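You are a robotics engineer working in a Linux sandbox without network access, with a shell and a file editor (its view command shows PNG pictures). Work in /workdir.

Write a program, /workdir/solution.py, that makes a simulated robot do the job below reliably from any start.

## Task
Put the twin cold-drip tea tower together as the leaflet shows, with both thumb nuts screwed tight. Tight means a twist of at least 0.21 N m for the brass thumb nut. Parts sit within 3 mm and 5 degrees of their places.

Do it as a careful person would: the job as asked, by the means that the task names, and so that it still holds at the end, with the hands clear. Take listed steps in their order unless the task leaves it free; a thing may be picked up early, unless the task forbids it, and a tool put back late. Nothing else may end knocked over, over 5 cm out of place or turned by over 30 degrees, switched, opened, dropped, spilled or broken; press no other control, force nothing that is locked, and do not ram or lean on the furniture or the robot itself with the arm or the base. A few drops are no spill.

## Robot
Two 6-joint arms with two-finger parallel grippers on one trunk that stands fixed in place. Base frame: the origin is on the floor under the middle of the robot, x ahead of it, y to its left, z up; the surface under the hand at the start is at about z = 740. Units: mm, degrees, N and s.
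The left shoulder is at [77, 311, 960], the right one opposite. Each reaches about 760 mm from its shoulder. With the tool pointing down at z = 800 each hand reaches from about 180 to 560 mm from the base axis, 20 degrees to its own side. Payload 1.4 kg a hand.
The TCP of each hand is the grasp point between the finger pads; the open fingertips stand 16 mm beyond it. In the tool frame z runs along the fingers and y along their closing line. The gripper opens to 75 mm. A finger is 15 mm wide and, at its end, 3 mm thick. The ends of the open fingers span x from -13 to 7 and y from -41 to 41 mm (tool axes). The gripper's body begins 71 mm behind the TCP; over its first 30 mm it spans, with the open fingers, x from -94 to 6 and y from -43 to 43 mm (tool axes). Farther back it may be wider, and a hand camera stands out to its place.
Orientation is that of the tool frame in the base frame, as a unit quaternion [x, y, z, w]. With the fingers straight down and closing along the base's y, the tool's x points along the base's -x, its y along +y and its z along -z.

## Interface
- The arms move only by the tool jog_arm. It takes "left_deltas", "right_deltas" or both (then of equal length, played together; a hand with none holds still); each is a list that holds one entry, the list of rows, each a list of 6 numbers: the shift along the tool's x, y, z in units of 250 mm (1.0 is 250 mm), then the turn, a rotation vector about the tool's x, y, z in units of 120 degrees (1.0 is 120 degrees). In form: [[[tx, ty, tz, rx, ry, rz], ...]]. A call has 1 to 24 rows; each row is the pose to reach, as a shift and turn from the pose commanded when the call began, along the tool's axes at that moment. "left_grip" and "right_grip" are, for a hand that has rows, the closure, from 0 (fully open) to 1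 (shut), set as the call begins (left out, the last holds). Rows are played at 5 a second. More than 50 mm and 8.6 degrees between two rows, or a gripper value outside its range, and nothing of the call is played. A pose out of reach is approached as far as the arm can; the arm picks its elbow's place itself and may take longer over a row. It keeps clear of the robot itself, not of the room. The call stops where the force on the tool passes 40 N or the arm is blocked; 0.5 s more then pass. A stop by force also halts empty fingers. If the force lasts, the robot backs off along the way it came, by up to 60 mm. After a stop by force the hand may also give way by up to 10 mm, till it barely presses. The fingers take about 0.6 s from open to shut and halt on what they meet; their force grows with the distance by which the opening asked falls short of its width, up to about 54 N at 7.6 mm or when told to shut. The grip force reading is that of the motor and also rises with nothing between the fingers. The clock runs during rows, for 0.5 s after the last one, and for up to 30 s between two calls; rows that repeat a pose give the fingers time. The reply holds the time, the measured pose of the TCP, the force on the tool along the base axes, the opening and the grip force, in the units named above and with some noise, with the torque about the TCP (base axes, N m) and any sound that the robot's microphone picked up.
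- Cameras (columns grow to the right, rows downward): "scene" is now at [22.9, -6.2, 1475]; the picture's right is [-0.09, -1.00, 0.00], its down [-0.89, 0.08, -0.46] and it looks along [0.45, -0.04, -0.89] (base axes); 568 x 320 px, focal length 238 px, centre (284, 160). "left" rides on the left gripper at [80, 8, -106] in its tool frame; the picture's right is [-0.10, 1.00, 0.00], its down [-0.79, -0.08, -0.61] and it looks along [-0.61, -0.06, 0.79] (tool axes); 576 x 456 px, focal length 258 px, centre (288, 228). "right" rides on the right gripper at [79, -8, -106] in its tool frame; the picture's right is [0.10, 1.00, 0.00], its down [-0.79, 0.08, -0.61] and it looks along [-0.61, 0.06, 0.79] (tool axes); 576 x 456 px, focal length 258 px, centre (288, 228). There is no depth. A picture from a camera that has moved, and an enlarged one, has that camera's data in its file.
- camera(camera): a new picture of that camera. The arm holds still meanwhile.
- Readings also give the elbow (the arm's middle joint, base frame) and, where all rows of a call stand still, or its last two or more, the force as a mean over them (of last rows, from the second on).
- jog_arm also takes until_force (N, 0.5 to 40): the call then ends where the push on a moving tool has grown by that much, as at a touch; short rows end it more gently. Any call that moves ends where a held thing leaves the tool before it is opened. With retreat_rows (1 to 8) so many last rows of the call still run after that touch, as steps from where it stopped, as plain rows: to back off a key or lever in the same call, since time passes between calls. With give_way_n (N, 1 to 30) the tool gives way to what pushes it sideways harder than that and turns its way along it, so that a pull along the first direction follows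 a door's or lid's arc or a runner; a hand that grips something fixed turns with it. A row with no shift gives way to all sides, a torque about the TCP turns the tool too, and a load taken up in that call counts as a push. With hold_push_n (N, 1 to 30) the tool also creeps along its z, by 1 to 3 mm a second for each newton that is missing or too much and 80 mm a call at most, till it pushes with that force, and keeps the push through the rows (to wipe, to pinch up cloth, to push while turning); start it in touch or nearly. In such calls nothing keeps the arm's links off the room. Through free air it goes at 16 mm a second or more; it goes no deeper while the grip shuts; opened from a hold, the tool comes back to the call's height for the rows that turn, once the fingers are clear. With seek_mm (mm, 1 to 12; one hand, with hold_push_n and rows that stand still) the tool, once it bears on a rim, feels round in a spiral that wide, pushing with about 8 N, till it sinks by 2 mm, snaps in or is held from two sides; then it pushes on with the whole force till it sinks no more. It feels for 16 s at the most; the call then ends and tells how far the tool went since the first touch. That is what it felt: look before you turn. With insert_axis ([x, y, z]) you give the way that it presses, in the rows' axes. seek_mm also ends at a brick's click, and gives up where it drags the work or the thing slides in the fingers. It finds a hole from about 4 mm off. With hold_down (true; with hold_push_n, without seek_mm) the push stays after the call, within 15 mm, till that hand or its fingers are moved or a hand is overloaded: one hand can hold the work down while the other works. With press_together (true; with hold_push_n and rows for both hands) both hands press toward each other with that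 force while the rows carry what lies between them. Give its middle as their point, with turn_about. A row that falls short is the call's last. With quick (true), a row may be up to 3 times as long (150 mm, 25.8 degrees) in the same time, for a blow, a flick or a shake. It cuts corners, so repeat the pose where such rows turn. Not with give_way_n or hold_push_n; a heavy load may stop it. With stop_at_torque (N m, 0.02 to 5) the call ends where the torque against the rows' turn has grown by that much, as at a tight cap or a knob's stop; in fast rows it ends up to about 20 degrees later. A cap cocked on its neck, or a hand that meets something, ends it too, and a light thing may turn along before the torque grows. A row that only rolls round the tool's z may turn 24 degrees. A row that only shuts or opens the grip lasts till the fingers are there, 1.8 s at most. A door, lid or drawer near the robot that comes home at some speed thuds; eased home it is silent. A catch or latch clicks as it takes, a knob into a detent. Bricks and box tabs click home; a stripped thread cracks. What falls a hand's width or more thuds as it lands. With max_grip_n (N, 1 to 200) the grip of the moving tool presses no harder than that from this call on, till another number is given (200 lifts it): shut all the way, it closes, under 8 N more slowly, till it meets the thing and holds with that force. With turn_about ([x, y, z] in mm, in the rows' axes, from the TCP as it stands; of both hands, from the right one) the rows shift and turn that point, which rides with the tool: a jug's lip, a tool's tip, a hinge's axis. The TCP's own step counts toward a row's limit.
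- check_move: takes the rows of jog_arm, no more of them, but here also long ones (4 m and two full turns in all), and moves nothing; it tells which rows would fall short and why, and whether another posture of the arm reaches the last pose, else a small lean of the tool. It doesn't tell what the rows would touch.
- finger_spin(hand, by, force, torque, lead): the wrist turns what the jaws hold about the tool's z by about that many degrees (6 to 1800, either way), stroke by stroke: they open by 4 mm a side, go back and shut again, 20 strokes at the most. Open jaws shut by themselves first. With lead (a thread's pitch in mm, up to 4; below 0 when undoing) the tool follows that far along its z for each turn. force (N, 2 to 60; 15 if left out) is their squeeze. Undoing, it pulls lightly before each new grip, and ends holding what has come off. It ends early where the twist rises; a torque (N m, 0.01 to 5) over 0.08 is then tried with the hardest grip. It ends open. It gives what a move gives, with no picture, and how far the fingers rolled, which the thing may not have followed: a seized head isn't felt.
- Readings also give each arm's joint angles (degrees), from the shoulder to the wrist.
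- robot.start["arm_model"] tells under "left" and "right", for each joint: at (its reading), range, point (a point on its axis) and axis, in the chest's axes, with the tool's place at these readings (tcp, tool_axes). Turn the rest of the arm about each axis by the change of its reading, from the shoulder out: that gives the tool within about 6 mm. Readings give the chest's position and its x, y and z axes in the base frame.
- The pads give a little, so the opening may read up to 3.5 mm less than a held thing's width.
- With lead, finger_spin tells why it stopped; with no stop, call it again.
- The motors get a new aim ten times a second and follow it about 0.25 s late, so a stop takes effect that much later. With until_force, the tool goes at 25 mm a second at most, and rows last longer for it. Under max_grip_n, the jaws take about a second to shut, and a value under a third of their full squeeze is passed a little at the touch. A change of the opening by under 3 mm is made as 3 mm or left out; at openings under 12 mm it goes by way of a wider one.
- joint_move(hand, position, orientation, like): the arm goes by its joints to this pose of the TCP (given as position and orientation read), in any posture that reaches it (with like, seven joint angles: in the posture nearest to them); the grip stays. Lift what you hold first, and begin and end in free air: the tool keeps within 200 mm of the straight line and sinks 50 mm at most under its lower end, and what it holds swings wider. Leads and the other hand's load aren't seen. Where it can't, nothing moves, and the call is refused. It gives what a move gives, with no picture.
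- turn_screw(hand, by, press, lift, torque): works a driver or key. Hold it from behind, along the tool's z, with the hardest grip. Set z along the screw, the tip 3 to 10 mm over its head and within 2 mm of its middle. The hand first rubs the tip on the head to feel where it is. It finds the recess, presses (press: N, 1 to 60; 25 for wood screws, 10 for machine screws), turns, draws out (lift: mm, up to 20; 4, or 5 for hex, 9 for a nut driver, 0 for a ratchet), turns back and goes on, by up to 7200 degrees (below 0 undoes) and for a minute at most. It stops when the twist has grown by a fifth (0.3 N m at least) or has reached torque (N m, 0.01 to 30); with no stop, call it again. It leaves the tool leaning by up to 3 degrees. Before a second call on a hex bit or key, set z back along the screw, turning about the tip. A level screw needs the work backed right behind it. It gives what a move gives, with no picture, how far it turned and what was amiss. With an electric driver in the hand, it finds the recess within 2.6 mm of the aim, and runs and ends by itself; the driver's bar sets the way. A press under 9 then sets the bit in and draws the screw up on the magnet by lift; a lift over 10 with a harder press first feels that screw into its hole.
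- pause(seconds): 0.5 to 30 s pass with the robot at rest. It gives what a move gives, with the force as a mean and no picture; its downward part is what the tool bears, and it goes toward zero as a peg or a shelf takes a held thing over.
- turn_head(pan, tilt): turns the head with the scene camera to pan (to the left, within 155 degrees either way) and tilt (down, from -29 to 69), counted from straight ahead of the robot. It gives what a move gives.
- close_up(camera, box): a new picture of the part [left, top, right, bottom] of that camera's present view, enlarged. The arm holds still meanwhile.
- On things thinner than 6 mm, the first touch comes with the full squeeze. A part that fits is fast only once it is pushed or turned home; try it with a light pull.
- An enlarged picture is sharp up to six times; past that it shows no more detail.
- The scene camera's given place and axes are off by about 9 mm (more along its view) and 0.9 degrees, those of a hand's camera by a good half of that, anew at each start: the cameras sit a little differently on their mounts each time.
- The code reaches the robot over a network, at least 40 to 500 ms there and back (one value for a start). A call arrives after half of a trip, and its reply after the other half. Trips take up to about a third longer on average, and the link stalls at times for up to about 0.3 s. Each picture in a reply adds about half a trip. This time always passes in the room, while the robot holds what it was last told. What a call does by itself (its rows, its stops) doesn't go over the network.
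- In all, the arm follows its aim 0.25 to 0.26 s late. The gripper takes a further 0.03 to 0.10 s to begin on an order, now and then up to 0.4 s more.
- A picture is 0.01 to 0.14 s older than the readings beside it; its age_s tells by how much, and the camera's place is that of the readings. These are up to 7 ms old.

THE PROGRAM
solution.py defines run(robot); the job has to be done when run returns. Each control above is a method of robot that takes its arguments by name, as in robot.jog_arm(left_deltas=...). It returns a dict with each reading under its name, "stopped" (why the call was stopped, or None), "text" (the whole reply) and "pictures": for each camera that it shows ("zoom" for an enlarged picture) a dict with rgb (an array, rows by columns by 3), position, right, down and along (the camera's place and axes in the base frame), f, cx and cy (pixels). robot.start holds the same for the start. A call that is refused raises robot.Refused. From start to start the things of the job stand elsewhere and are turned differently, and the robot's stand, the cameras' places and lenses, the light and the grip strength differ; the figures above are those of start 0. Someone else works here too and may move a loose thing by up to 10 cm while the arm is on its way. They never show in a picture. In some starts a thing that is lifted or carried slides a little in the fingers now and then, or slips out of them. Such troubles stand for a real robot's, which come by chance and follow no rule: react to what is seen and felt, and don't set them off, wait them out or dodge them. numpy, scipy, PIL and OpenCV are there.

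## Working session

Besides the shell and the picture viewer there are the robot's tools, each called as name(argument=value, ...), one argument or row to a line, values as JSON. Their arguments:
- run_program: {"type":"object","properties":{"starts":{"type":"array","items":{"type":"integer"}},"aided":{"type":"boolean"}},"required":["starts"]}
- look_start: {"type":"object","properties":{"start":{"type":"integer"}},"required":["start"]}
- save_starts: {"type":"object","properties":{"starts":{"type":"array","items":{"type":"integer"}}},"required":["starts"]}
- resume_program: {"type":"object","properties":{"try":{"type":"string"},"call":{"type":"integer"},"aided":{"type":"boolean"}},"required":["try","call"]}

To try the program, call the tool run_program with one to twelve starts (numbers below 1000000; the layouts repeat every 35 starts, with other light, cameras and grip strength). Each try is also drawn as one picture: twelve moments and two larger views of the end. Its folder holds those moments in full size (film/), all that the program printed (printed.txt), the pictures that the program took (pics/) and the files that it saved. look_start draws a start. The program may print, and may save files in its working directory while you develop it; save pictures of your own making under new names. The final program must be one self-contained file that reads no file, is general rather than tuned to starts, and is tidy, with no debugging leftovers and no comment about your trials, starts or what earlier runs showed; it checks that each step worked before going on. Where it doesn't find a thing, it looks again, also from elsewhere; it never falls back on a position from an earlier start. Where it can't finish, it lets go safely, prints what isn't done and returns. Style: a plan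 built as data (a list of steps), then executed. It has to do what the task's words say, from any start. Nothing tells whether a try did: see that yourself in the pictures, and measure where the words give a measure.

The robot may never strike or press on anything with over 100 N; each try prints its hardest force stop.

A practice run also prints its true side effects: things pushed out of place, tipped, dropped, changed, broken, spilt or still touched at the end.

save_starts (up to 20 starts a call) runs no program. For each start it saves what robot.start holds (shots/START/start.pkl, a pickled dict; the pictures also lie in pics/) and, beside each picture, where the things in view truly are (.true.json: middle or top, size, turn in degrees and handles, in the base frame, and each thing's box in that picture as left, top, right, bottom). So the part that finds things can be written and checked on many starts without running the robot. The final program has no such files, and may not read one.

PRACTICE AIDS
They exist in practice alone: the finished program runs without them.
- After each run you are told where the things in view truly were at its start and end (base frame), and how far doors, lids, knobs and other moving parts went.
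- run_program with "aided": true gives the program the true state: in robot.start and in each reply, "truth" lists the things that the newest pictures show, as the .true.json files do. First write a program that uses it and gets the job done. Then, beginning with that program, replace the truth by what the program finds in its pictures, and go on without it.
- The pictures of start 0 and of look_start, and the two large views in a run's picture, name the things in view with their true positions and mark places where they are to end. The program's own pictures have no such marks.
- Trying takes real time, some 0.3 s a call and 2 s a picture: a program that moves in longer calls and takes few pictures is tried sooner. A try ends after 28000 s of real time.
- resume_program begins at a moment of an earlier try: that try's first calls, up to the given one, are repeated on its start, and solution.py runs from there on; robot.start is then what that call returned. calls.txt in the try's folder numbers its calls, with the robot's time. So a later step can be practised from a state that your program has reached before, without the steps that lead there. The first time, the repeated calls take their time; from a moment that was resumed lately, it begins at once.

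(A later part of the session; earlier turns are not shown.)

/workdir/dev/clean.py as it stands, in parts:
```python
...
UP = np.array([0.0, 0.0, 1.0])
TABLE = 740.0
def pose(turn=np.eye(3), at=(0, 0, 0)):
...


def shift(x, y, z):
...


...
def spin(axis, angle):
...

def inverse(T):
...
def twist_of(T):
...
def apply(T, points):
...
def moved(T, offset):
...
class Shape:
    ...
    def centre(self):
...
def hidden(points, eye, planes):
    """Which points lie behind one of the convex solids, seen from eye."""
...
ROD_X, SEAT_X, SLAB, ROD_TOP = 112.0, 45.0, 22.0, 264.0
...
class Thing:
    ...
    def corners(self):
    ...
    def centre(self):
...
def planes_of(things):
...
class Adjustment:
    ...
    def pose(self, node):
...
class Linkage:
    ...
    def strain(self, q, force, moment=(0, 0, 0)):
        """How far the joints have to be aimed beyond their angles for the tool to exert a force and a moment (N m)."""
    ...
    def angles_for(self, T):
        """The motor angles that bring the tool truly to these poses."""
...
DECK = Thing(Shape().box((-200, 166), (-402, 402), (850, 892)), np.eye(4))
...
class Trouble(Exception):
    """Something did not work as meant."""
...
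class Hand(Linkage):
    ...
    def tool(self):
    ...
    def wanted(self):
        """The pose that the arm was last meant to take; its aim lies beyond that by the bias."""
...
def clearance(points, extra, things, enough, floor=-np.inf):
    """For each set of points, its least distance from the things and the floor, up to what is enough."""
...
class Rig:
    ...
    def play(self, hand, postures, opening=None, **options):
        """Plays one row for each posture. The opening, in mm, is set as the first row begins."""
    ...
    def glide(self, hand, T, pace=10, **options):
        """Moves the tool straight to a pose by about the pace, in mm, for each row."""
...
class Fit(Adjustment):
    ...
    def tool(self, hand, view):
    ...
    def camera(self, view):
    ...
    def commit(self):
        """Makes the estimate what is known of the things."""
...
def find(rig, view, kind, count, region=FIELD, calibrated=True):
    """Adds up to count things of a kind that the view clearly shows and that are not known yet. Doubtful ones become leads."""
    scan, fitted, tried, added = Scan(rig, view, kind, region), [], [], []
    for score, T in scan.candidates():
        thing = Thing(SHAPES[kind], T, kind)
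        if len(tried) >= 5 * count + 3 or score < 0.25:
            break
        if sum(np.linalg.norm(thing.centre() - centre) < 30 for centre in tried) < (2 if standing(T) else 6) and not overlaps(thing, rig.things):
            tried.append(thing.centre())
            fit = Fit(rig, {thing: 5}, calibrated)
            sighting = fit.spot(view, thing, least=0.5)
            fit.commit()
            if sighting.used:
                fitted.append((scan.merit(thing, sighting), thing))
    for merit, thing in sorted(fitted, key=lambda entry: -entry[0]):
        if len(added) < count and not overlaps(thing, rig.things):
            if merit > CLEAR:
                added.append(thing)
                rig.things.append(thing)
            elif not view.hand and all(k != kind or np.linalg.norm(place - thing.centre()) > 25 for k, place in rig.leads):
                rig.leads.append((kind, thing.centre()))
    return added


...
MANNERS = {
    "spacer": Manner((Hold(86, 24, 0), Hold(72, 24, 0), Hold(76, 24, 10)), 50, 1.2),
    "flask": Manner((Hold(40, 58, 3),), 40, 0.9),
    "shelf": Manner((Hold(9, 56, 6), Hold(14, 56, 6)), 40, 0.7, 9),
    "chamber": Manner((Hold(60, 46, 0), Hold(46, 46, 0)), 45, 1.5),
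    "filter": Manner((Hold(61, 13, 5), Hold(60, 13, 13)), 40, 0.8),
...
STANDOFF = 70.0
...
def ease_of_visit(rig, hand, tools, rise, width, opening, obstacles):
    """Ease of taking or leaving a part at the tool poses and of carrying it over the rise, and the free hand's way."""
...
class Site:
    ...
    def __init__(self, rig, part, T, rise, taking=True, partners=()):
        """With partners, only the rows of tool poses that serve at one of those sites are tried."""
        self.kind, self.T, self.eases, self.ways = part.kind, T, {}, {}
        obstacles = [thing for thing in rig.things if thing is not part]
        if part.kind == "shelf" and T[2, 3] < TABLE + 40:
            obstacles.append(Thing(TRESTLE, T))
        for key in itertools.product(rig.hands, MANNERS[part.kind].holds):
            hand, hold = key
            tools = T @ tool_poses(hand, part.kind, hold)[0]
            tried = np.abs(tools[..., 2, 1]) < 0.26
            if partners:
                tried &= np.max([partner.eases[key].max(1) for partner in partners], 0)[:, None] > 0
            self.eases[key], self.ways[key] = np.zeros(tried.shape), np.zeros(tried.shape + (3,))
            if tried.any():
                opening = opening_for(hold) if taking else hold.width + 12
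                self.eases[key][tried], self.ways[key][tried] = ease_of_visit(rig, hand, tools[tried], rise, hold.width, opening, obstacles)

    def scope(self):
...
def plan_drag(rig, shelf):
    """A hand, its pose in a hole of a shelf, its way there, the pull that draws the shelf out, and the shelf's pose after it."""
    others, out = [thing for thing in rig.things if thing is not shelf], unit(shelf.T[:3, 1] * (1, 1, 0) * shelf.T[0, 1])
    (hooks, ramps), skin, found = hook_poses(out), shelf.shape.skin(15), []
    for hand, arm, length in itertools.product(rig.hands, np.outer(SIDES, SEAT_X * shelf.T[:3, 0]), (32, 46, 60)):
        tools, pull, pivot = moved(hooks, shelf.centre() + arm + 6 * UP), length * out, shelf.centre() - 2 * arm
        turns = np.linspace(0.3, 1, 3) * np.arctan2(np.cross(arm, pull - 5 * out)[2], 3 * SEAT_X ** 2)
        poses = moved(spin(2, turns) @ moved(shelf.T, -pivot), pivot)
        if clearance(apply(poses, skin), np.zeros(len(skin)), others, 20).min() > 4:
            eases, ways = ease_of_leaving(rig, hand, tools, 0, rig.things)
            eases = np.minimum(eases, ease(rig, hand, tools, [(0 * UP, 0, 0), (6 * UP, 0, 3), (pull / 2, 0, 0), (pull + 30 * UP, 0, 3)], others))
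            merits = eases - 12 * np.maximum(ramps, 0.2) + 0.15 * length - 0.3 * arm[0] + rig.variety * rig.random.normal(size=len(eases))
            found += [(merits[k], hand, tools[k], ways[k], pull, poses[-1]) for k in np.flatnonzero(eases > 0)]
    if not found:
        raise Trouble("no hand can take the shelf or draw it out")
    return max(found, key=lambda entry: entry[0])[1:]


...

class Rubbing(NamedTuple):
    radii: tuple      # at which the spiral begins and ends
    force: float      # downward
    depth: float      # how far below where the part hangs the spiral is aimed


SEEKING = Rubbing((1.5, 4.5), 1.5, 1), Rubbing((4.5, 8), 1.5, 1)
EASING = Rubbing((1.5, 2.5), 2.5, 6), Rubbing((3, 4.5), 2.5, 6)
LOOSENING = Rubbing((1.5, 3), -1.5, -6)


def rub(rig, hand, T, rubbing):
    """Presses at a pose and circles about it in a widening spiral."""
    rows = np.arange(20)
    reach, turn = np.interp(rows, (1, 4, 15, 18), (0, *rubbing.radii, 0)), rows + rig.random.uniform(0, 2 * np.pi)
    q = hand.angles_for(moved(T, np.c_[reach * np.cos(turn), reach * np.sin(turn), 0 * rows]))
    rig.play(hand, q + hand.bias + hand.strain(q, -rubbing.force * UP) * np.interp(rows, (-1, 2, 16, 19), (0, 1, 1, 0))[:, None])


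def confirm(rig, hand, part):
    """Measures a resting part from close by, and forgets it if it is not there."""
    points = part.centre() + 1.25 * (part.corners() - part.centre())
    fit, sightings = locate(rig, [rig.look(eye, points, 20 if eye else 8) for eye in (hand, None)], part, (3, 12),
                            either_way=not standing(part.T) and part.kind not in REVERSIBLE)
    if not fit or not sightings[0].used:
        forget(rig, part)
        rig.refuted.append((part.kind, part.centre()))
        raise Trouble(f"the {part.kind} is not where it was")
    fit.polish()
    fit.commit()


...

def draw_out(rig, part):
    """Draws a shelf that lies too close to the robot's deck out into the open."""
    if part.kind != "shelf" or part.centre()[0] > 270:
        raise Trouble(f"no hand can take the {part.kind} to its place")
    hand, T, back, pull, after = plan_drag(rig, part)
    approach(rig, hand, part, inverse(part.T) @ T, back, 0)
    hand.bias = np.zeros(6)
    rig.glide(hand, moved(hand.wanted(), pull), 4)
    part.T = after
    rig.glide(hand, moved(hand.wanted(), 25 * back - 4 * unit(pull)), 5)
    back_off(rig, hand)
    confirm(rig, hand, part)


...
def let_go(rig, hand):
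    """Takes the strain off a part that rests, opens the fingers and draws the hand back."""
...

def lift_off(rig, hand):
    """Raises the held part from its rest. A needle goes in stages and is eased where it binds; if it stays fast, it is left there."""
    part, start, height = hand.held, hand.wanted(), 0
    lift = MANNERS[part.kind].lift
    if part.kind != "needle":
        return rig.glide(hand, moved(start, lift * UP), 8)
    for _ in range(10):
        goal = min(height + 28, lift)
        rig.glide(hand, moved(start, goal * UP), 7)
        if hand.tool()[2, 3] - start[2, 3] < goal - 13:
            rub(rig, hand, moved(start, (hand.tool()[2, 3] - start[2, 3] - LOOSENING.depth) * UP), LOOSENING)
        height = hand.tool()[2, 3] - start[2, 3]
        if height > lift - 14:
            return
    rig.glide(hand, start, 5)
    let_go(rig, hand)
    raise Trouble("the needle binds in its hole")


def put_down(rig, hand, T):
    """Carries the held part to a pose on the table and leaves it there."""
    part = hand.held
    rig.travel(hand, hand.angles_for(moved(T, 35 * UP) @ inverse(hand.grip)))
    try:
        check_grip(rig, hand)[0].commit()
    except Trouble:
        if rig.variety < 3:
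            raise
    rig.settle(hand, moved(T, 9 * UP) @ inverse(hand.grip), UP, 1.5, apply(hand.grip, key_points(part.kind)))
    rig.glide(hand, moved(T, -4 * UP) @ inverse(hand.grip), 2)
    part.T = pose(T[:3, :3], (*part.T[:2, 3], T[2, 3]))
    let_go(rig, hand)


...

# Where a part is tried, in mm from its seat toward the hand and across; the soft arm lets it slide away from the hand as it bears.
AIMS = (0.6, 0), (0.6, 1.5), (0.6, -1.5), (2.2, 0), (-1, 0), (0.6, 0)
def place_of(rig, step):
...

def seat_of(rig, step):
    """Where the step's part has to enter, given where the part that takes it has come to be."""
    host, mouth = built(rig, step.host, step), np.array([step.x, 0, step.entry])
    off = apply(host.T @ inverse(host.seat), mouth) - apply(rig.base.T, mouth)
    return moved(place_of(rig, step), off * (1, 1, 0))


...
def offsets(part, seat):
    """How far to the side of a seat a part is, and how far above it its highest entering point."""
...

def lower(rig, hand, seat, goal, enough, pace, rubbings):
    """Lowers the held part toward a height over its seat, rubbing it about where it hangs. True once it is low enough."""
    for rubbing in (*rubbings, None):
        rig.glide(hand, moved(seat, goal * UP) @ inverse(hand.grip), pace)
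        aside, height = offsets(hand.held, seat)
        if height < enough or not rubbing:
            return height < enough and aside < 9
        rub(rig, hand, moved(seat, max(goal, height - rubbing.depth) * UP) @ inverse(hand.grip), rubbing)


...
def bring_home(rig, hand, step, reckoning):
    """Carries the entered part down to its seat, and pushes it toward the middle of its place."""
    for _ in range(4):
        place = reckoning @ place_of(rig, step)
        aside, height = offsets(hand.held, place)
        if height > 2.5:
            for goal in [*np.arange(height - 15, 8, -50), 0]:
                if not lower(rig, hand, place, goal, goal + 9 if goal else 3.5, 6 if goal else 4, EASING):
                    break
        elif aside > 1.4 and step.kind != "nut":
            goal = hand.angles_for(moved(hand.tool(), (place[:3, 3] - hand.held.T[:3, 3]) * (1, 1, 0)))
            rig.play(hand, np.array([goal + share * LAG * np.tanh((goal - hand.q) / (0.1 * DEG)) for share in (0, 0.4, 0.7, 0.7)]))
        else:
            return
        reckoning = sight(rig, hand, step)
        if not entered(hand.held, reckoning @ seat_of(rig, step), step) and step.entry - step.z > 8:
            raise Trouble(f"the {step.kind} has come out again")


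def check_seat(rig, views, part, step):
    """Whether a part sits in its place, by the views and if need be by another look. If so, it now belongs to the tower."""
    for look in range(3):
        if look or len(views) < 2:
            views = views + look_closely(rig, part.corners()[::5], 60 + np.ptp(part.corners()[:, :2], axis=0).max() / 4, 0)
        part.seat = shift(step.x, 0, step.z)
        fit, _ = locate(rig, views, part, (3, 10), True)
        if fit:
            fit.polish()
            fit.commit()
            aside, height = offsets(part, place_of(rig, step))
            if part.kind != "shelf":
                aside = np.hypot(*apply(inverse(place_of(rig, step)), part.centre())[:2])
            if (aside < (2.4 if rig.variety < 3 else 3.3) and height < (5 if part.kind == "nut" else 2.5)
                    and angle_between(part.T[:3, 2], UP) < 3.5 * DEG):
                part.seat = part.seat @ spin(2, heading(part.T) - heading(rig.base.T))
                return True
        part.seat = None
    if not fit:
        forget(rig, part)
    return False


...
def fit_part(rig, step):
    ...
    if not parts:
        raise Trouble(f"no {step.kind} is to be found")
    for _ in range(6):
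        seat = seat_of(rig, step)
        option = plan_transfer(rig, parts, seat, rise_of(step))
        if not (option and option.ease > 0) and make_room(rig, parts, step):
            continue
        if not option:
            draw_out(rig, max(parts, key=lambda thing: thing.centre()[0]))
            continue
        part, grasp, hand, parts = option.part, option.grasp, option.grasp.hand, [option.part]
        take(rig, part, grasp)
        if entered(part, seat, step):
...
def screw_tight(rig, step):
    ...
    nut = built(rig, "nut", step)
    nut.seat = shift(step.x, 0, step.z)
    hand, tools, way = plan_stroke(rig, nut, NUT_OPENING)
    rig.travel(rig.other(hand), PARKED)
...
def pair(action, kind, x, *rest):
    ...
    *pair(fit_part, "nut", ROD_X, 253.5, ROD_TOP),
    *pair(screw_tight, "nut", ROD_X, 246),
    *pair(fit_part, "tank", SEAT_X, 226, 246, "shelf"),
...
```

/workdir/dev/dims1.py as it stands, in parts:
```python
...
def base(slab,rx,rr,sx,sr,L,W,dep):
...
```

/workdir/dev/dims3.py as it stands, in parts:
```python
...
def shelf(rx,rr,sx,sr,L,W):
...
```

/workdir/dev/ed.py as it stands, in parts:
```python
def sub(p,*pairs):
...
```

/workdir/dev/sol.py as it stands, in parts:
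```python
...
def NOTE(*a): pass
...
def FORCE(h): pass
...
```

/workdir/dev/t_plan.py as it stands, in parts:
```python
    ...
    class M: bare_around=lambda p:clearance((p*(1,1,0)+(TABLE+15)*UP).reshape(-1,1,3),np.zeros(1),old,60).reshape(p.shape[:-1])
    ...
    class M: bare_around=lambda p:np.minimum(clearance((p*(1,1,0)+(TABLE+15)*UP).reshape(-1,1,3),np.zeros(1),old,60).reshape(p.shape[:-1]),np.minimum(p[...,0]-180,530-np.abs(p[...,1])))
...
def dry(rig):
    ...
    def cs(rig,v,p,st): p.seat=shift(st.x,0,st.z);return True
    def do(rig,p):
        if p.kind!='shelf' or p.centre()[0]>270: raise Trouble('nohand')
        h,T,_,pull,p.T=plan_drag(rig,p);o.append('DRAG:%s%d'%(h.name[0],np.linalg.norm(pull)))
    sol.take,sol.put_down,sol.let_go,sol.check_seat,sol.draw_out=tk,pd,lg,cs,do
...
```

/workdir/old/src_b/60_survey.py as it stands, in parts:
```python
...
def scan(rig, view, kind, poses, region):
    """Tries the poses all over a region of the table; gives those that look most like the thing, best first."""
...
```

```bash
cd /workdir && export OPENBLAS_NUM_THREADS=1 && for s in 233 208; do echo == $s; grep -h "base\|filter\|chamber" runs/034_start$s/truth.txt | awk '{z=$(NF-2)+0; if (($3=="tower") || (z>885 && z<916)) print}' | cut -c1-70 | tail -42; grep "^CK" runs/034_start$s/out.txt | awk '{printf "%s:%s ",$3,$4}'; echo; done
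```

```text
== 233
#0 slate tower base [445.0, 65.0, 872.0] -162.0 0
#171 slate tower base [445.0, 65.0, 872.0] -162.0 0
#286 amber leaf chamber [484.0, 78.0, 910.0] -89.0 1
#287 amber leaf chamber [487.0, 78.0, 913.0] -89.0 0
#288 amber leaf chamber [486.0, 76.0, 910.0] -89.0 0
#289 amber leaf chamber [487.0, 79.0, 915.0] -89.0 0
#290 amber leaf chamber [486.0, 79.0, 914.0] -89.0 0
#291 slate tower base [445.0, 65.0, 872.0] -162.0 0
#292 amber leaf chamber [486.0, 79.0, 904.0] -89.0 0
#295 amber leaf chamber [487.0, 80.0, 892.0] -89.0 0
#296 amber leaf chamber [487.0, 80.0, 891.0] -89.0 0
#298 amber leaf chamber [486.0, 79.0, 890.0] -89.0 0
#319 amber leaf chamber [400.0, 49.0, 909.0] -35.0 1
#320 amber leaf chamber [401.0, 50.0, 912.0] -36.0 1
#323 amber leaf chamber [401.0, 51.0, 907.0] -35.0 1
#326 amber leaf chamber [401.0, 51.0, 902.0] -35.0 1
#329 amber leaf chamber [402.0, 51.0, 894.0] -35.0 1
#330 amber leaf chamber [402.0, 51.0, 890.0] -36.0 1
#366 steel filter [487.0, 78.0, 915.0] -12.0 0
#369 steel filter [487.0, 79.0, 914.0] -11.0 0
#373 steel filter [487.0, 79.0, 913.0] -11.0 0
#403 amber leaf chamber [402.0, 52.0, 890.0] -36.0 0
#403 steel filter [402.0, 53.0, 913.0] -96.0 1
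#406 steel filter [402.0, 52.0, 913.0] -96.0 1
#407 steel filter [403.0, 52.0, 913.0] -96.0 0
#428 slate tower base [445.0, 65.0, 872.0] -162.0 0
#435 amber leaf chamber [486.0, 79.0, 890.0] -89.0 0
#507 steel filter [487.0, 79.0, 913.0] -11.0 0
#530 amber leaf chamber [402.0, 52.0, 890.0] -36.0 0
#536 steel filter [403.0, 52.0, 913.0] -96.0 0
#547 steel filter [403.0, 53.0, 913.0] -96.0 0
#649 steel filter [487.0, 80.0, 913.0] -11.0 0
#650 slate tower base [445.0, 65.0, 872.0] -162.0 0
#663 steel filter [402.0, 53.0, 913.0] -96.0 0
#685 amber leaf chamber [486.0, 80.0, 890.0] -89.0 0
#685 steel filter [402.0, 54.0, 913.0] -96.0 0
#690 steel filter [486.0, 81.0, 913.0] -11.0 0
#1012 amber leaf chamber [402.0, 52.0, 890.0] -36.0 0
#1027 slate tower base [445.0, 65.0, 872.0] -162.0 0
#1028 amber leaf chamber [486.0, 80.0, 890.0] -89.0 0
#1028 steel filter [402.0, 54.0, 913.0] -96.0 0
#1029 steel filter [486.0, 81.0, 913.0] -12.0 0
0:[#67 1:[#67 2:[#112 3:[#151 4:[#184 5:[#214 6:[#270 7:[#305 8:[#338 9:[#376 10:[#410 11:[#445 12:[#477 13:[#556 14:[#593 15:[#626 16:[#696 17:[#753 18:[#807 19:[#859 20:[#954 21:[#995 22:[#1039 23:[#1080 
== 208
#0 slate tower base [361.0, -14.0, 872.0] -173.0 0
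#193 slate tower base [361.0, -14.0, 872.0] -173.0 0
#292 amber leaf chamber [405.0, -11.0, 910.0] -27.0 1
#293 amber leaf chamber [405.0, -11.0, 912.0] -27.0 0
#294 amber leaf chamber [406.0, -10.0, 913.0] -28.0 1
#297 amber leaf chamber [405.0, -9.0, 901.0] -28.0 0
#300 amber leaf chamber [406.0, -8.0, 890.0] -28.0 0
#316 slate tower base [361.0, -14.0, 872.0] -173.0 0
#320 amber leaf chamber [316.0, -20.0, 912.0] 171.0 0
#321 amber leaf chamber [316.0, -18.0, 913.0] 170.0 1
#322 amber leaf chamber [317.0, -21.0, 910.0] 170.0 0
#323 amber leaf chamber [318.0, -20.0, 915.0] 170.0 1
#326 amber leaf chamber [317.0, -20.0, 902.0] 170.0 1
#329 amber leaf chamber [317.0, -20.0, 890.0] 170.0 0
#359 steel filter [406.0, -7.0, 914.0] 133.0 2
#363 steel filter [407.0, -6.0, 913.0] 133.0 0
#396 steel filter [316.0, -20.0, 914.0] 59.0 0
#401 steel filter [316.0, -20.0, 913.0] 59.0 0
#430 amber leaf chamber [406.0, -8.0, 890.0] -28.0 0
#434 slate tower base [361.0, -14.0, 872.0] -173.0 0
#460 amber leaf chamber [317.0, -20.0, 890.0] 170.0 0
#474 steel filter [407.0, -6.0, 913.0] 133.0 0
#510 steel filter [316.0, -20.0, 913.0] 59.0 0
#587 slate tower base [361.0, -13.0, 872.0] -173.0 0
#587 amber leaf chamber [406.0, -7.0, 890.0] -28.0 0
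#587 steel filter [317.0, -20.0, 913.0] 59.0 0
#724 steel filter [317.0, -21.0, 913.0] 59.0 0
#740 steel filter [407.0, -7.0, 913.0] 133.0 0
#810 amber leaf chamber [317.0, -20.0, 890.0] 170.0 0
0:[#65 1:[#65 2:[#106 3:[#149 4:[#179 5:[#217 6:[#276 7:[#307 8:[#336 9:[#366 10:[#404 11:[#448 12:[#483 13:[#537 14:[#595 15:[#634 16:[#691 17:[#746 18:[#787 19:[#817 20:[#863 21:[#891 22:[#927 23:[#971 
```

```bash
cd /workdir && sed -n '/STEP 16/,/STEP 18/p' runs/034_start175/out.txt | grep -v "locate\|gauge\|STOP" | cut -c1-175 | awk '/stroke None/{c++; if(c>2 && !/-1[0-9]\.[0-9]+$|-2[0-9]\.[0-9]+$/) next} {print}' | head -80; grep "nut" runs/034_start175/truth.txt | tail -8
```

```text
STEP 16 screw tight: nut at -112 mm along, 246 mm up
  #668 stroke plan right 108.00 50.00
  #674 nut height 8.78 1
  #675 stroke None [0.02 -0.05 0.11] [-9.6 -13.1 -3.9] 29.20 -108.10
  #677 stroke None [0 -0.07 0.11] [-5 -8.6 -0.8] 28.90 -108.53
  #681 nut height 7.61 0
  #688 nut height 6.51 0
  #695 nut height 5.44 0
  #702 nut height 4.36 0
  #709 nut height 3.34 0
  #716 nut height 2.18 0
  #723 nut height 1.35 0
  #728 nut height 1.41 1
  #733 nut height 1.23 2
   TEXT 745 ['stopped in row 8 (right hand): the torque grew by the amount asked; the commanded pose is now the measured one']
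  #745 stroke stopped in row 8 (right hand): the torque grew by the amount asked; the commanded pose is now the measured one [0.08 -0.18 -0.04] [-3.5 -0.2 -2.1] 28.90 -0.28
   TEXT 750 ['stopped in row 8 (right hand): the torque grew by the amount asked; the commanded pose is now the measured one']
  #750 stroke stopped in row 8 (right hand): the torque grew by the amount asked; the commanded pose is now the measured one [0.06 0.04 -0.01] [-2.8 -0.1 -2] 28.90 -0.37
  #754 nut end 1.38 [True, True]
CK done 16 [#755 t1639 real2671 cpu128 290MB]
STEP 17 screw tight: nut at 112 mm along, 246 mm up
  #755 stroke plan left 136.80 50.00
  #761 nut height 8.76 1
  #768 nut height 7.39 0
  #775 nut height 6.07 0
  #782 nut height 4.55 0
  #789 nut height 3.28 0
  #796 nut height 1.77 0
  #801 nut height 1.49 0
  #804 nut height 1.28 1
  #807 nut height 1.51 2
   TEXT 817 ['stopped in row 9 (left hand): the torque grew by the amount asked; the commanded pose is now the measured one']
  #817 stroke stopped in row 9 (left hand): the torque grew by the amount asked; the commanded pose is now the measured one [0.07 -0.09 0.11] [-1.3 0.1 -0.3] 28.90 -2.48
   TEXT 822 ['stopped in row 8 (left hand): the torque grew by the amount asked; the commanded pose is now the measured one']
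  #822 stroke stopped in row 8 (left hand): the torque grew by the amount asked; the commanded pose is now the measured one [0.13 0.03 0.17] [0.2 1.4 0.4] 28.50 0.05
  #826 nut end 1.60 [True, True]
screw tight: nut at 112 mm along, 246 mm up: the nut is not tight
  #834 tower 2 0.85 746 [0.74 0.28 0 0 0 -0.2]
  #834 stroke plan left 136.80 50.00
  #838 nut height 1.54 1
  #841 nut height 1.45 2
   TEXT 851 ['stopped in row 7 (left hand): the torque grew by the amount asked; the commanded pose is now the measured one']
  #851 stroke stopped in row 7 (left hand): the torque grew by the amount asked; the commanded pose is now the measured one [-0.01 -0.12 0.1] [-0.8 1.4 0.2] 28.50 -0.11
   TEXT 856 ['stopped in row 8 (left hand): the torque grew by the amount asked; the commanded pose is now the measured one']
  #856 stroke stopped in row 8 (left hand): the torque grew by the amount asked; the commanded pose is now the measured one [0.24 0.16 0.18] [-1 1.2 -0.3] 28.50 -0.20
  #860 nut end 1.41 [True, True]
CK done 17 [#861 t2059 real3627 cpu142 290MB]
STEP 18 fit part: tank at -45 mm along, 226 mm up
#991 walnut lid [474.0, -27.0, 1069.0] 67.0 0
#992 walnut lid [474.0, -28.0, 1072.0] 67.0 1
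#998 walnut lid [473.0, -30.0, 1061.0] 67.0 0
#1001 walnut lid [473.0, -30.0, 1060.0] 67.0 0
#1004 walnut lid [472.0, -30.0, 1061.0] 67.0 1
#1006 walnut lid [472.0, -29.0, 1061.0] 67.0 1
#1082 walnut shelf [440.0, -3.0, 980.0] -40.0 0
#1089 walnut lid [474.0, -31.0, 1060.0] 67.0 0
```

```bash
cd /workdir && for d in runs/034_* runs/033_*; do f=$d/out.txt; grep -q "nut end" $f || continue; echo "$d shelf: $(sed -n '/STEP 13/,/STEP 14/p' $f | grep 'seated [0-9]' | tail -1 | cut -d' ' -f5-) | first: $(grep -A6 'stroke plan' $f | grep 'nut height' | awk '{printf "%s ",$4}') | end: $(grep 'nut end' $f | awk '{printf "%s ",$4}')"; done
```

```text
runs/034_start175 shelf: 1.12 1.27 [-0.95 -0.36 1.25 0.03 -0.01 0.11] | first:  | end: 1.38 1.60 1.41 
runs/034_start177 shelf: 0.56 -0.04 [0.47 -0.05 -0.11 0.05 -0.03 -0.13] | first:  | end: -0.06 -0.10 
runs/034_start188 shelf: 0.77 0.04 [-0.48 -0.01 -0.11 -0.02 0.08 0.31] | first:  | end: 0.13 -0.04 
runs/034_start190 shelf: 0.29 0.00 [0.04 0.26 -0.02 0.13 0.01 0.01] | first:  | end: 0.04 -0.03 
runs/034_start203 shelf: 1.49 0.77 [0.51 0.9 0.58 -0.18 0.09 -0.25] | first:  | end: 0.87 0.78 
runs/034_start208 shelf: 0.47 -0.10 [0.3 0.02 -0.13 0.08 -0.01 -0.18] | first:  | end: -0.04 -0.01 
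runs/034_start211 shelf: 1.27 0.69 [-0.33 0.39 0.62 -0.05 0.03 -0.43] | first:  | end: 0.70 0.79 
runs/034_start233 shelf: 0.95 0.32 [-0.88 0.2 0.19 -0.04 -0.06 0.08] | first:  | end: 0.21 0.47 
runs/034_start236 shelf: 0.83 0.35 [0.49 -0.66 0.24 0.15 0.06 0.01] | first:  | end: 0.34 0.35 
runs/034_start239 shelf: 0.90 -0.47 [0.4 -0.13 -0.61 0.06 -0.07 -0.35] | first:  | end: -0.53 -0.47 
runs/033_start175 shelf: 2.09 2.23 [-0.89 -1.26 1.96 0.12 -0.14 0.32] | first:  | end: 1.97 2.05 
runs/033_start176 shelf: 0.68 0.35 [-0.02 -0.19 0.16 -0.09 0.1 -0.25] | first:  | end: 0.40 -0.04 
runs/033_start180 shelf: 0.79 0.06 [-0.11 0.31 0 0.03 0.03 0.24] | first:  | end: 0.06 -0.03 
runs/033_start181 shelf: 0.77 -0.04 [0.77 -0.02 -0.29 -0 0.13 0] | first:  | end: 0.02 -0.18 
runs/033_start188 shelf: 0.55 -0.35 [0.38 -0.18 -0.63 0 0.14 0.11] | first:  | end: -0.29 -0.58 
runs/033_start190 shelf: 0.92 0.17 [0.66 0.31 0.08 -0.12 -0.04 0.17] | first:  | end: 0.19 0.14 
runs/033_start191 shelf: 0.84 0.25 [0.37 0.05 0.12 0.18 -0.07 0.36] | first:  | end: 0.14 0.40 
runs/033_start207 shelf: 0.36 0.39 [0.12 0.21 0.26 0.14 -0.06 0.07] | first:  | end: 0.14 0.39 
runs/033_start208 shelf: 0.87 0.03 [0.56 0.56 -0.03 0.07 -0.03 -0.06] | first:  | end: -0.03 0.03 
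```

```bash
cd /workdir && sed -n '/STEP 21/,/STEP 22/p' runs/034_start177/out.txt | grep -v "locate\|head\|doubt\|flipped" | cut -c1-175 | head -50; grep "lid\|tank" runs/034_start177/truth.txt | awk -F'[# ]' '$2>925 && $2<980' | cut -c1-70; for d in runs/034_*; do echo $d $(sed -n '/STEP 18/,$p' $d/out.txt | grep 'seated [0-9]' | awk '{printf "%s/%s ",$3,$4}'); done
```

```text
STEP 21 fit part: lid at 45 mm along, 311 mm up
  #874 grasp right 15.34 8.99 [187.74 -336.89 740.01] [18.5 57 6] 40.00 [3.73 -1 23.1] [595 -425 740]
  #878 confirm li:0.97/116 | li:0.90/24
  #878 confirmed [0.33 0.22 -0.09 0.08 0.05 0]
  #881 at grasp [0.86 0 0.14 0.09 -0.13 0.2]
  #882 shut [1.73 -0.47 1.41 0.13 0.22 0.24] 55.10
  #892 put down [1.16 0.58 0.41 -0.17 -0.35 0.03]
  #895 grasp right 14.99 5.76 [596.16 -424.42 740] [18.5 57 6] 50.00 [-2.3 3.98 22.36] [336.84 -61.33 1051]
  #898 confirm li:0.92/136 | li:0.00/6
  #898 confirmed [-0.66 0.69 -0.02 0.04 0.04 0]
  #902 at grasp [1.39 0.22 -0.38 -0.22 -0.09 -0.27]
  #903 shut [1.18 1.57 -0.25 -0.21 -0.08 -0.27] 55.10
  #905 tower 2 0.79 742 [0.32 0.5 0 0 0 -0.07]
  #908 sight li:0.79/85 TW:0.80/84 ta:0.76/257 | li:0.00/3 TW:0.82/520 ta:0.66/143
  #913 sight li:0.67/86 TW:0.84/115 ta:0.80/223 | li:0.59/19 TW:0.82/505 ta:0.73/88
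  #913 hover 8.01 3.52 [-7.96 0.85 10.52 0.08 0.83 0.03]
  #917 sight li:0.77/87 TW:0.88/127 ta:0.76/222 | li:0.51/15 TW:0.84/505 ta:0.68/107
  #917 hover 3.44 4.95 [3.44 0.17 11.95 -0.24 -0.39 -0.26]
  #925 sight li:0.73/87 TW:0.80/115 ta:0.78/226 | li:0.46/14 TW:0.83/505 ta:0.73/85
  #925 hover 1.68 4.42 [-1.09 1.28 11.42 0.26 -0.01 -0.28]
  #926 lower 0 4.50 height 5.00 [-2.99 -0.17 5 0.32 0.93 0.03] [-1.8 -2.9 -2.1]
  #928 lower 0 4.50 height 2.18 [-1.56 1.88 2.18 0.05 0.69 -0.06] [1.2 1.3 1.9]
  #930 sight li:0.70/81 TW:0.82/118 ta:0.78/207 | li:0.34/15 TW:0.83/526 ta:0.60/71
  #930 entered? [0.91 2.58] 7
  #930 home? 1.19 2.58
  #931 lower 0 3.50 height 2.46 [0.03 0.96 2.46 -0.14 0.73 0.07] [0.1 -0.7 -0.8]
  #933 sight li:0.78/82 TW:0.77/115 ta:0.80/206 | li:0.39/14 TW:0.83/526 ta:0.72/71
  #933 home? 0.95 2.80
  #934 lower 0 3.50 height 2.74 [0.36 1.22 2.74 -0.05 0.75 -0.07] [0.1 0.1 0.6]
  #936 sight li:0.71/83 TW:0.81/88 ta:0.78/209 | li:0.38/14 TW:0.83/526 ta:0.72/72
  #936 home? 0.80 2.26
  #941 seated TW:0.80/392 li:0.87/124 | TW:0.81/602 li:0.89/69
  #941 seated 2.81 0.20 [2.83 0.02 0.2 -0.16 -0.12 -0]
  #943 seated TW:0.82/382 li:0.87/125 | TW:0.81/611 li:0.90/69 | TW:0.80/337 li:0.87/108
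  #943 seated 2.98 0.40 [3.05 -0.06 0.4 -0.08 -0.42 0]
  #945 seated TW:0.82/385 li:0.86/125 | TW:0.81/609 li:0.90/69 | TW:0.80/318 li:0.86/108 | TW:0.82/779 li:0.90/103
  #945 seated 3.05 0.34 [3.1 -0.12 0.34 -0.11 -0.3 0]
fit part: lid at 45 mm along, 311 mm up: the lid is not seated
  #952 tower 2 0.80 951 [-0.03 0.5 0 0 0 -0.01]
  #956 seated TW:0.82/662 li:0.92/103 | TW:0.84/403 li:0.86/106
  #956 seated 2.95 0.34 [3.01 0.09 0.34 -0.04 -0.41 0]
  #958 seated TW:0.82/664 li:0.92/103 | TW:0.84/402 li:0.88/106 | TW:0.80/383 li:0.78/116
  #958 seated 2.93 0.33 [3 0.07 0.33 -0.01 -0.43 0]
  #960 seated TW:0.82/665 li:0.92/103 | TW:0.85/405 li:0.86/106 | TW:0.79/383 li:0.80/116 | TW:0.82/428 li:0.87/113
  #960 seated 2.85 0.30 [2.93 0.16 0.3 -0.08 -0.5 0]
  #960 grasp right 28.22 11.14 [335.26 -63.46 1051.3] [18.5 57 6] 90.00 [5.8 -1.55 18.5] [336.62 -61.8 1051]
  #963 confirm li:0.99/33 | li:0.90/34
  #963 confirmed [0.22 -0.94 0.65 0.3 0.21 -0]
  #966 at grasp [1.59 0.25 0.27 -0.13 0.13 -0.2]
  #967 shut [2.29 1.66 -0.02 -0.18 0.21 -0.18] 54.10
#926 walnut lid [339.0, -68.0, 1066.0] 24.0 1
#927 blue water tank [340.0, -68.0, 1013.0] -95.0 2
#927 walnut lid [337.0, -70.0, 1064.0] 24.0 1
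#928 blue water tank [340.0, -67.0, 1012.0] -95.0 1
#928 walnut lid [338.0, -69.0, 1063.0] 24.0 1
#931 walnut lid [339.0, -69.0, 1063.0] 24.0 1
#934 walnut lid [340.0, -69.0, 1063.0] 24.0 1
#938 walnut lid [339.0, -69.0, 1060.0] 25.0 0
#967 walnut lid [339.0, -68.0, 1060.0] 25.0 0
#970 walnut lid [342.0, -65.0, 1061.0] 25.0 0
#974 walnut lid [342.0, -65.0, 1060.0] 25.0 0
runs/034_start175 0.91/1.30 1.15/1.06 1.27/1.34 0.89/1.23 0.74/1.42 1.34/1.68
runs/034_start177 1.80/-0.57 0.95/-0.33 0.78/0.15 2.81/0.20 2.98/0.40 3.05/0.34 2.95/0.34 2.93/0.33 2.85/0.30 0.96/0.28 2.06/0.06 0.46/0.33
runs/034_start179
runs/034_start188 0.68/0.78 1.03/0.75 1.21/1.40 1.38/1.18 0.92/1.23 0.70/1.15
runs/034_start190 0.47/-0.05 0.45/-0.25 1.00/-0.01 0.94/0.18 1.27/0.08 1.96/0.30
runs/034_start203 1.83/0.94 1.14/0.67 1.60/1.28 1.28/0.82 2.25/1.38 1.22/1.68
runs/034_start208 3.41/0.23 3.14/1.33 0.67/1.61 1.40/2.08 0.69/1.80 2.20/1.93 1.37/1.23 2.14/1.25
runs/034_start211 0.98/0.69 0.52/-0.49 1.13/0.49 0.80/0.57 0.78/0.38 0.23/0.41
runs/034_start231
runs/034_start233 0.50/1.12 0.89/0.82 1.17/1.23 1.60/0.90 0.24/1.35 1.73/1.34
runs/034_start236 0.29/0.09 0.37/0.09 1.12/0.40 1.75/0.64 1.31/0.46 2.29/0.91
runs/034_start239 0.89/0.17 0.92/-0.55 1.17/-0.01 1.23/0.42 1.08/0.65 1.36/1.00
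```

```bash
cd /workdir && export OPENBLAS_NUM_THREADS=1 && python3 - <<'E'
import sys
sys.path[:0]=['dev']
from ed import sub
s=open('src/80_skills.py').read()
# rubbing goes back to the seating section
a=s.index('\n\nclass Rubbing');b=s.index('\n\ndef confirm')
s=s[:a]+s[b:]
a=s.index('def lift_off');b=s.index('def put_down')
s=s[:a]+'''def lift_off(rig, hand):
    """Raises the held part from its rest. A needle locks in its hole if the wrist sags, so the sag of a pull is allowed for."""
    lift, start = MANNERS[hand.held.kind].lift, hand.tool()
    if hand.held.kind != "needle" or hand.origin is not None:
        return rig.glide(hand, moved(hand.wanted(), lift * UP), 8)
    hand.bias = np.zeros(6)
    for pull in (1.8, 3.2):
        for goal in np.linspace(15, lift, 4):
            q = hand.angles_for(moved(start, np.outer(np.linspace(hand.tool()[2, 3] - start[2, 3], goal, 7).clip(None, goal), UP)))
            rig.play(hand, q + hand.strain(q, pull * UP))
            NOTE("pull", pull, goal, twist_of(inverse(pose(at=start[:3, 3])) @ hand.tool() @ inverse(pose(start[:3, :3]))), FORCE(hand))
            if hand.tool()[2, 3] - start[2, 3] < goal - 8 - 0.1 * goal:
                break
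        else:
            return
    rig.glide(hand, start, 5)
    let_go(rig, hand)
    raise Trouble("the needle binds in its hole")


'''+s[b:]
open('src/80_skills.py','w').write(s)
sub('80_skills.py','# Where a part is tried','''class Rubbing(NamedTuple):
    radii: tuple      # at which the spiral begins and ends
    force: float
    depth: float      # how far below where the part hangs the spiral is aimed


SEEKING = Rubbing((1.5, 4.5), 1.5, 1), Rubbing((4.5, 8), 1.5, 1)
EASING = Rubbing((1.5, 2.5), 2.5, 6), Rubbing((3, 4.5), 2.5, 6)
# Where a part is tried''',
'def lower(rig','''def rub(rig, hand, T, rubbing):
    """Presses down at a pose and circles about it in a widening spiral."""
    rows = np.arange(20)
    reach, turn = np.interp(rows, (1, 4, 15, 18), (0, *rubbing.radii, 0)), rows + rig.random.uniform(0, 2 * np.pi)
    q = hand.angles_for(moved(T, np.c_[reach * np.cos(turn), reach * np.sin(turn), 0 * rows]))
    rig.play(hand, q + hand.bias + hand.strain(q, -rubbing.force * UP) * np.interp(rows, (-1, 2, 16, 19), (0, 1, 1, 0))[:, None])


def lower(rig''',
'''    """Measures a resting part from close by, and forgets it if it is not there."""''',
'''    """Measures a resting part from close by, and forgets it if it is not there. One that is hidden is taken to lie as it did."""''',
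'''    if not fit or not sightings[0].used:
''','''    if sightings[0].count < 12 and (fit or sightings[1].count < 20):
        return
    if not fit or not sightings[0].used:
''',
'''def draw_out(rig, part):
    """Draws a shelf that lies too close to the robot's deck out into the open."""
    if part.kind != "shelf" or part.centre()[0] > 270:
        raise Trouble(f"no hand can take the {part.kind} to its place")
    hand, T, back, pull, after = plan_drag(rig, part)
''','''def draw_out(rig, parts):
    """Draws one of the parts out into the open, if it is a shelf that lies too close to the robot's deck."""
    part = max(parts, key=lambda thing: thing.centre()[0] * (thing.centre()[0] < 270))
    if part.kind != "shelf" or part.centre()[0] >= 270:
        raise Trouble(f"no hand can take the {part.kind} to its place")
    hand, T, back, pull, slide = plan_drag(rig, part)
''','    part.T = after\n','    part.T = slide @ part.T\n',
'draw_out(rig, max(parts, key=lambda thing: thing.centre()[0]))','draw_out(rig, parts)',
'''def seat_of(rig, step):
    """Where the step's part has to enter, given where the part that takes it has come to be."""
''','''def seat_of(rig, step, centred=False):
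    """Where the step's part has to enter, given where the part that takes it has come to be. If centred, only its height counts."""
''','off * (1, 1, 0))','off * UP if centred else off)',
'        place = reckoning @ place_of(rig, step)\n','        place = reckoning @ seat_of(rig, step, centred=True)\n',
'''            aside, height = offsets(part, place_of(rig, step))
''','''            aside, height = offsets(part, seat_of(rig, step, centred=True))
''',
'''    nut.seat = shift(step.x, 0, step.z)
    hand, tools''','''    nut.seat = inverse(rig.base.T) @ seat_of(rig, step, centred=True)
    hand, tools''')
sub('90_plan.py','*pair(screw_tight, "nut", ROD_X, 246)','*pair(screw_tight, "nut", ROD_X, 246, 246, "shelf")')
sub('70_grasps.py','''and the shelf's pose after it."""''','''and the slide that the shelf makes."""''',
'''        poses = moved(spin(2, turns) @ moved(shelf.T, -pivot), pivot)
        if clearance(apply(poses, skin), np.zeros(len(skin)), others, 20).min() > 4:''','''        slides = shift(*pivot) @ spin(2, turns) @ shift(*-pivot)
        if clearance(apply(slides @ shelf.T, skin), np.zeros(len(skin)), others, 20).min() > 4:''','pull, poses[-1])','pull, slides[-1])',
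'''self.eases[key][tried], self.ways[key][tried] = ease_of_visit(rig, hand, tools[tried], rise, hold.width, opening, obstacles)
''','''eases, ways = ease_of_visit(rig, hand, tools[tried], rise, hold.width, opening, obstacles)
                eyes = (moved(tools[tried], STANDOFF * ways) @ hand.mount)[:, :3, 3]
                blind = hidden(eyes, apply(T, hold.height * UP), planes_of(obstacles + [DECK])) & taking
                self.eases[key][tried], self.ways[key][tried] = np.where(blind, eases / 6, eases), ways
''')
sub('60_survey.py','''            fit.commit()
            if sighting.used:
                fitted''','''            fit.commit()
            ray = scan.camera[:3, 3] - thing.centre()
            thing.T = moved(thing.T, ray / ray[2] * max(TABLE - thing.corners()[:, 2].min() - 1.5, 0))
            if sighting.used:
                fitted''')
s=open('dev/t_plan.py').read()
s=s.replace("""    def do(rig,p):
""","""    def do(rig,ps):
        p=max(ps,key=lambda t:t.centre()[0]*(t.centre()[0]<270))
""").replace("h,T,_,pull,p.T=plan_drag(rig,p);","h,T,_,pull,M=plan_drag(rig,p);p.T=M@p.T;")
open('dev/t_plan.py','w').write(s)
E
python3 build.py && python3 dev/undef.py dev/clean.py | grep -v "^unused"; sed -n 1,30p src/80_skills.py; bash dev/par.sh dev/t_plan.py runs/034_start179 runs/034_start231
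```

```text
never used: {'run'}
methods never used: ['doubt']


# ---------------------------------------------------------------------------- taking and leaving parts

LIGHT_GRIP, FULL_GRIP = 12, 200


def confirm(rig, hand, part):
    """Measures a resting part from close by, and forgets it if it is not there. One that is hidden is taken to lie as it did."""
    points = part.centre() + 1.25 * (part.corners() - part.centre())
    fit, sightings = locate(rig, [rig.look(eye, points, 20 if eye else 8) for eye in (hand, None)], part, (3, 12),
                            either_way=not standing(part.T) and part.kind not in REVERSIBLE)
    TRACE(fit, "confirm")
    if sightings[0].count < 12 and (fit or sightings[1].count < 20):
        return
    if not fit or not sightings[0].used:
        forget(rig, part)
        rig.refuted.append((part.kind, part.centre()))
        raise Trouble(f"the {part.kind} is not where it was")
    fit.polish()
    NOTE("confirmed", twist_of(inverse(part.T) @ fit.pose(fit.anchor(part))))
    fit.commit()


def squared(grip, kind):
    """A grip as the flat fingers leave it: the part's axis lies midway between them."""
    axis = grip[:3, 2] * (1, 0, 1)
    turn = turn_onto(grip[:3, 1], np.array([0, np.sign(grip[1, 1]), 0])) if kind == "shelf" else turn_onto(grip[:3, 2], axis)
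    grip = pose(turn) @ grip
    return moved(grip, (0, -grip[1, 3], 0))
034_start231 21 [339 -33] -89 FL:R-30/8>(570,-425) FI:R-10/12>(320,-300) 30s
034_start179 4 [461  26] -105 FL:R-30/0>(520,-350) DRAG:l60 SH:L0@0/9>(320,125) sh:r48@60/2 sh:XXXX[[342, 419]] 60s
```

```bash
cd /workdir; ls; wc -l src/*; cat dev/layouts.txt; ls runs | tail -30
```

```text
build.py
dev
k0.py
old
pics
runs
shots
solution.py
src
start0
t.py
tr.py
   108 src/10_geometry.py
   224 src/20_shapes.py
   269 src/30_fitting.py
   111 src/40_arm.py
   409 src/50_rig.py
   243 src/60_survey.py
   225 src/65_calibration.py
   250 src/70_grasps.py
   468 src/80_skills.py
   137 src/90_plan.py
  2444 total
runs/028_start105 runs/028_start107 runs/028_start108 runs/028_start109 runs/028_start110 runs/028_start111 runs/028_start112 runs/028_start113 runs/028_start114 runs/028_start115 runs/028_start116 runs/029_start117 runs/029_start118 runs/029_start119 runs/029_start120 runs/029_start121 runs/029_start122 runs/029_start123 runs/029_start124 runs/029_start125 runs/029_start126 runs/029_start127 runs/029_start128 runs/030_start141 runs/030_start145 runs/030_start164 runs/032_start166 runs/032_start167 runs/030_start168 runs/030_start169 runs/030_start173
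031_start166
031_start167
032_start161
032_start163
032_start166
032_start167
033_start175
033_start176
033_start177
033_start179
033_start180
033_start181
033_start188
033_start190
033_start191
033_start203
033_start207
033_start208
034_start175
034_start177
034_start179
034_start188
034_start190
034_start203
034_start208
034_start211
034_start231
034_start233
034_start236
034_start239
```

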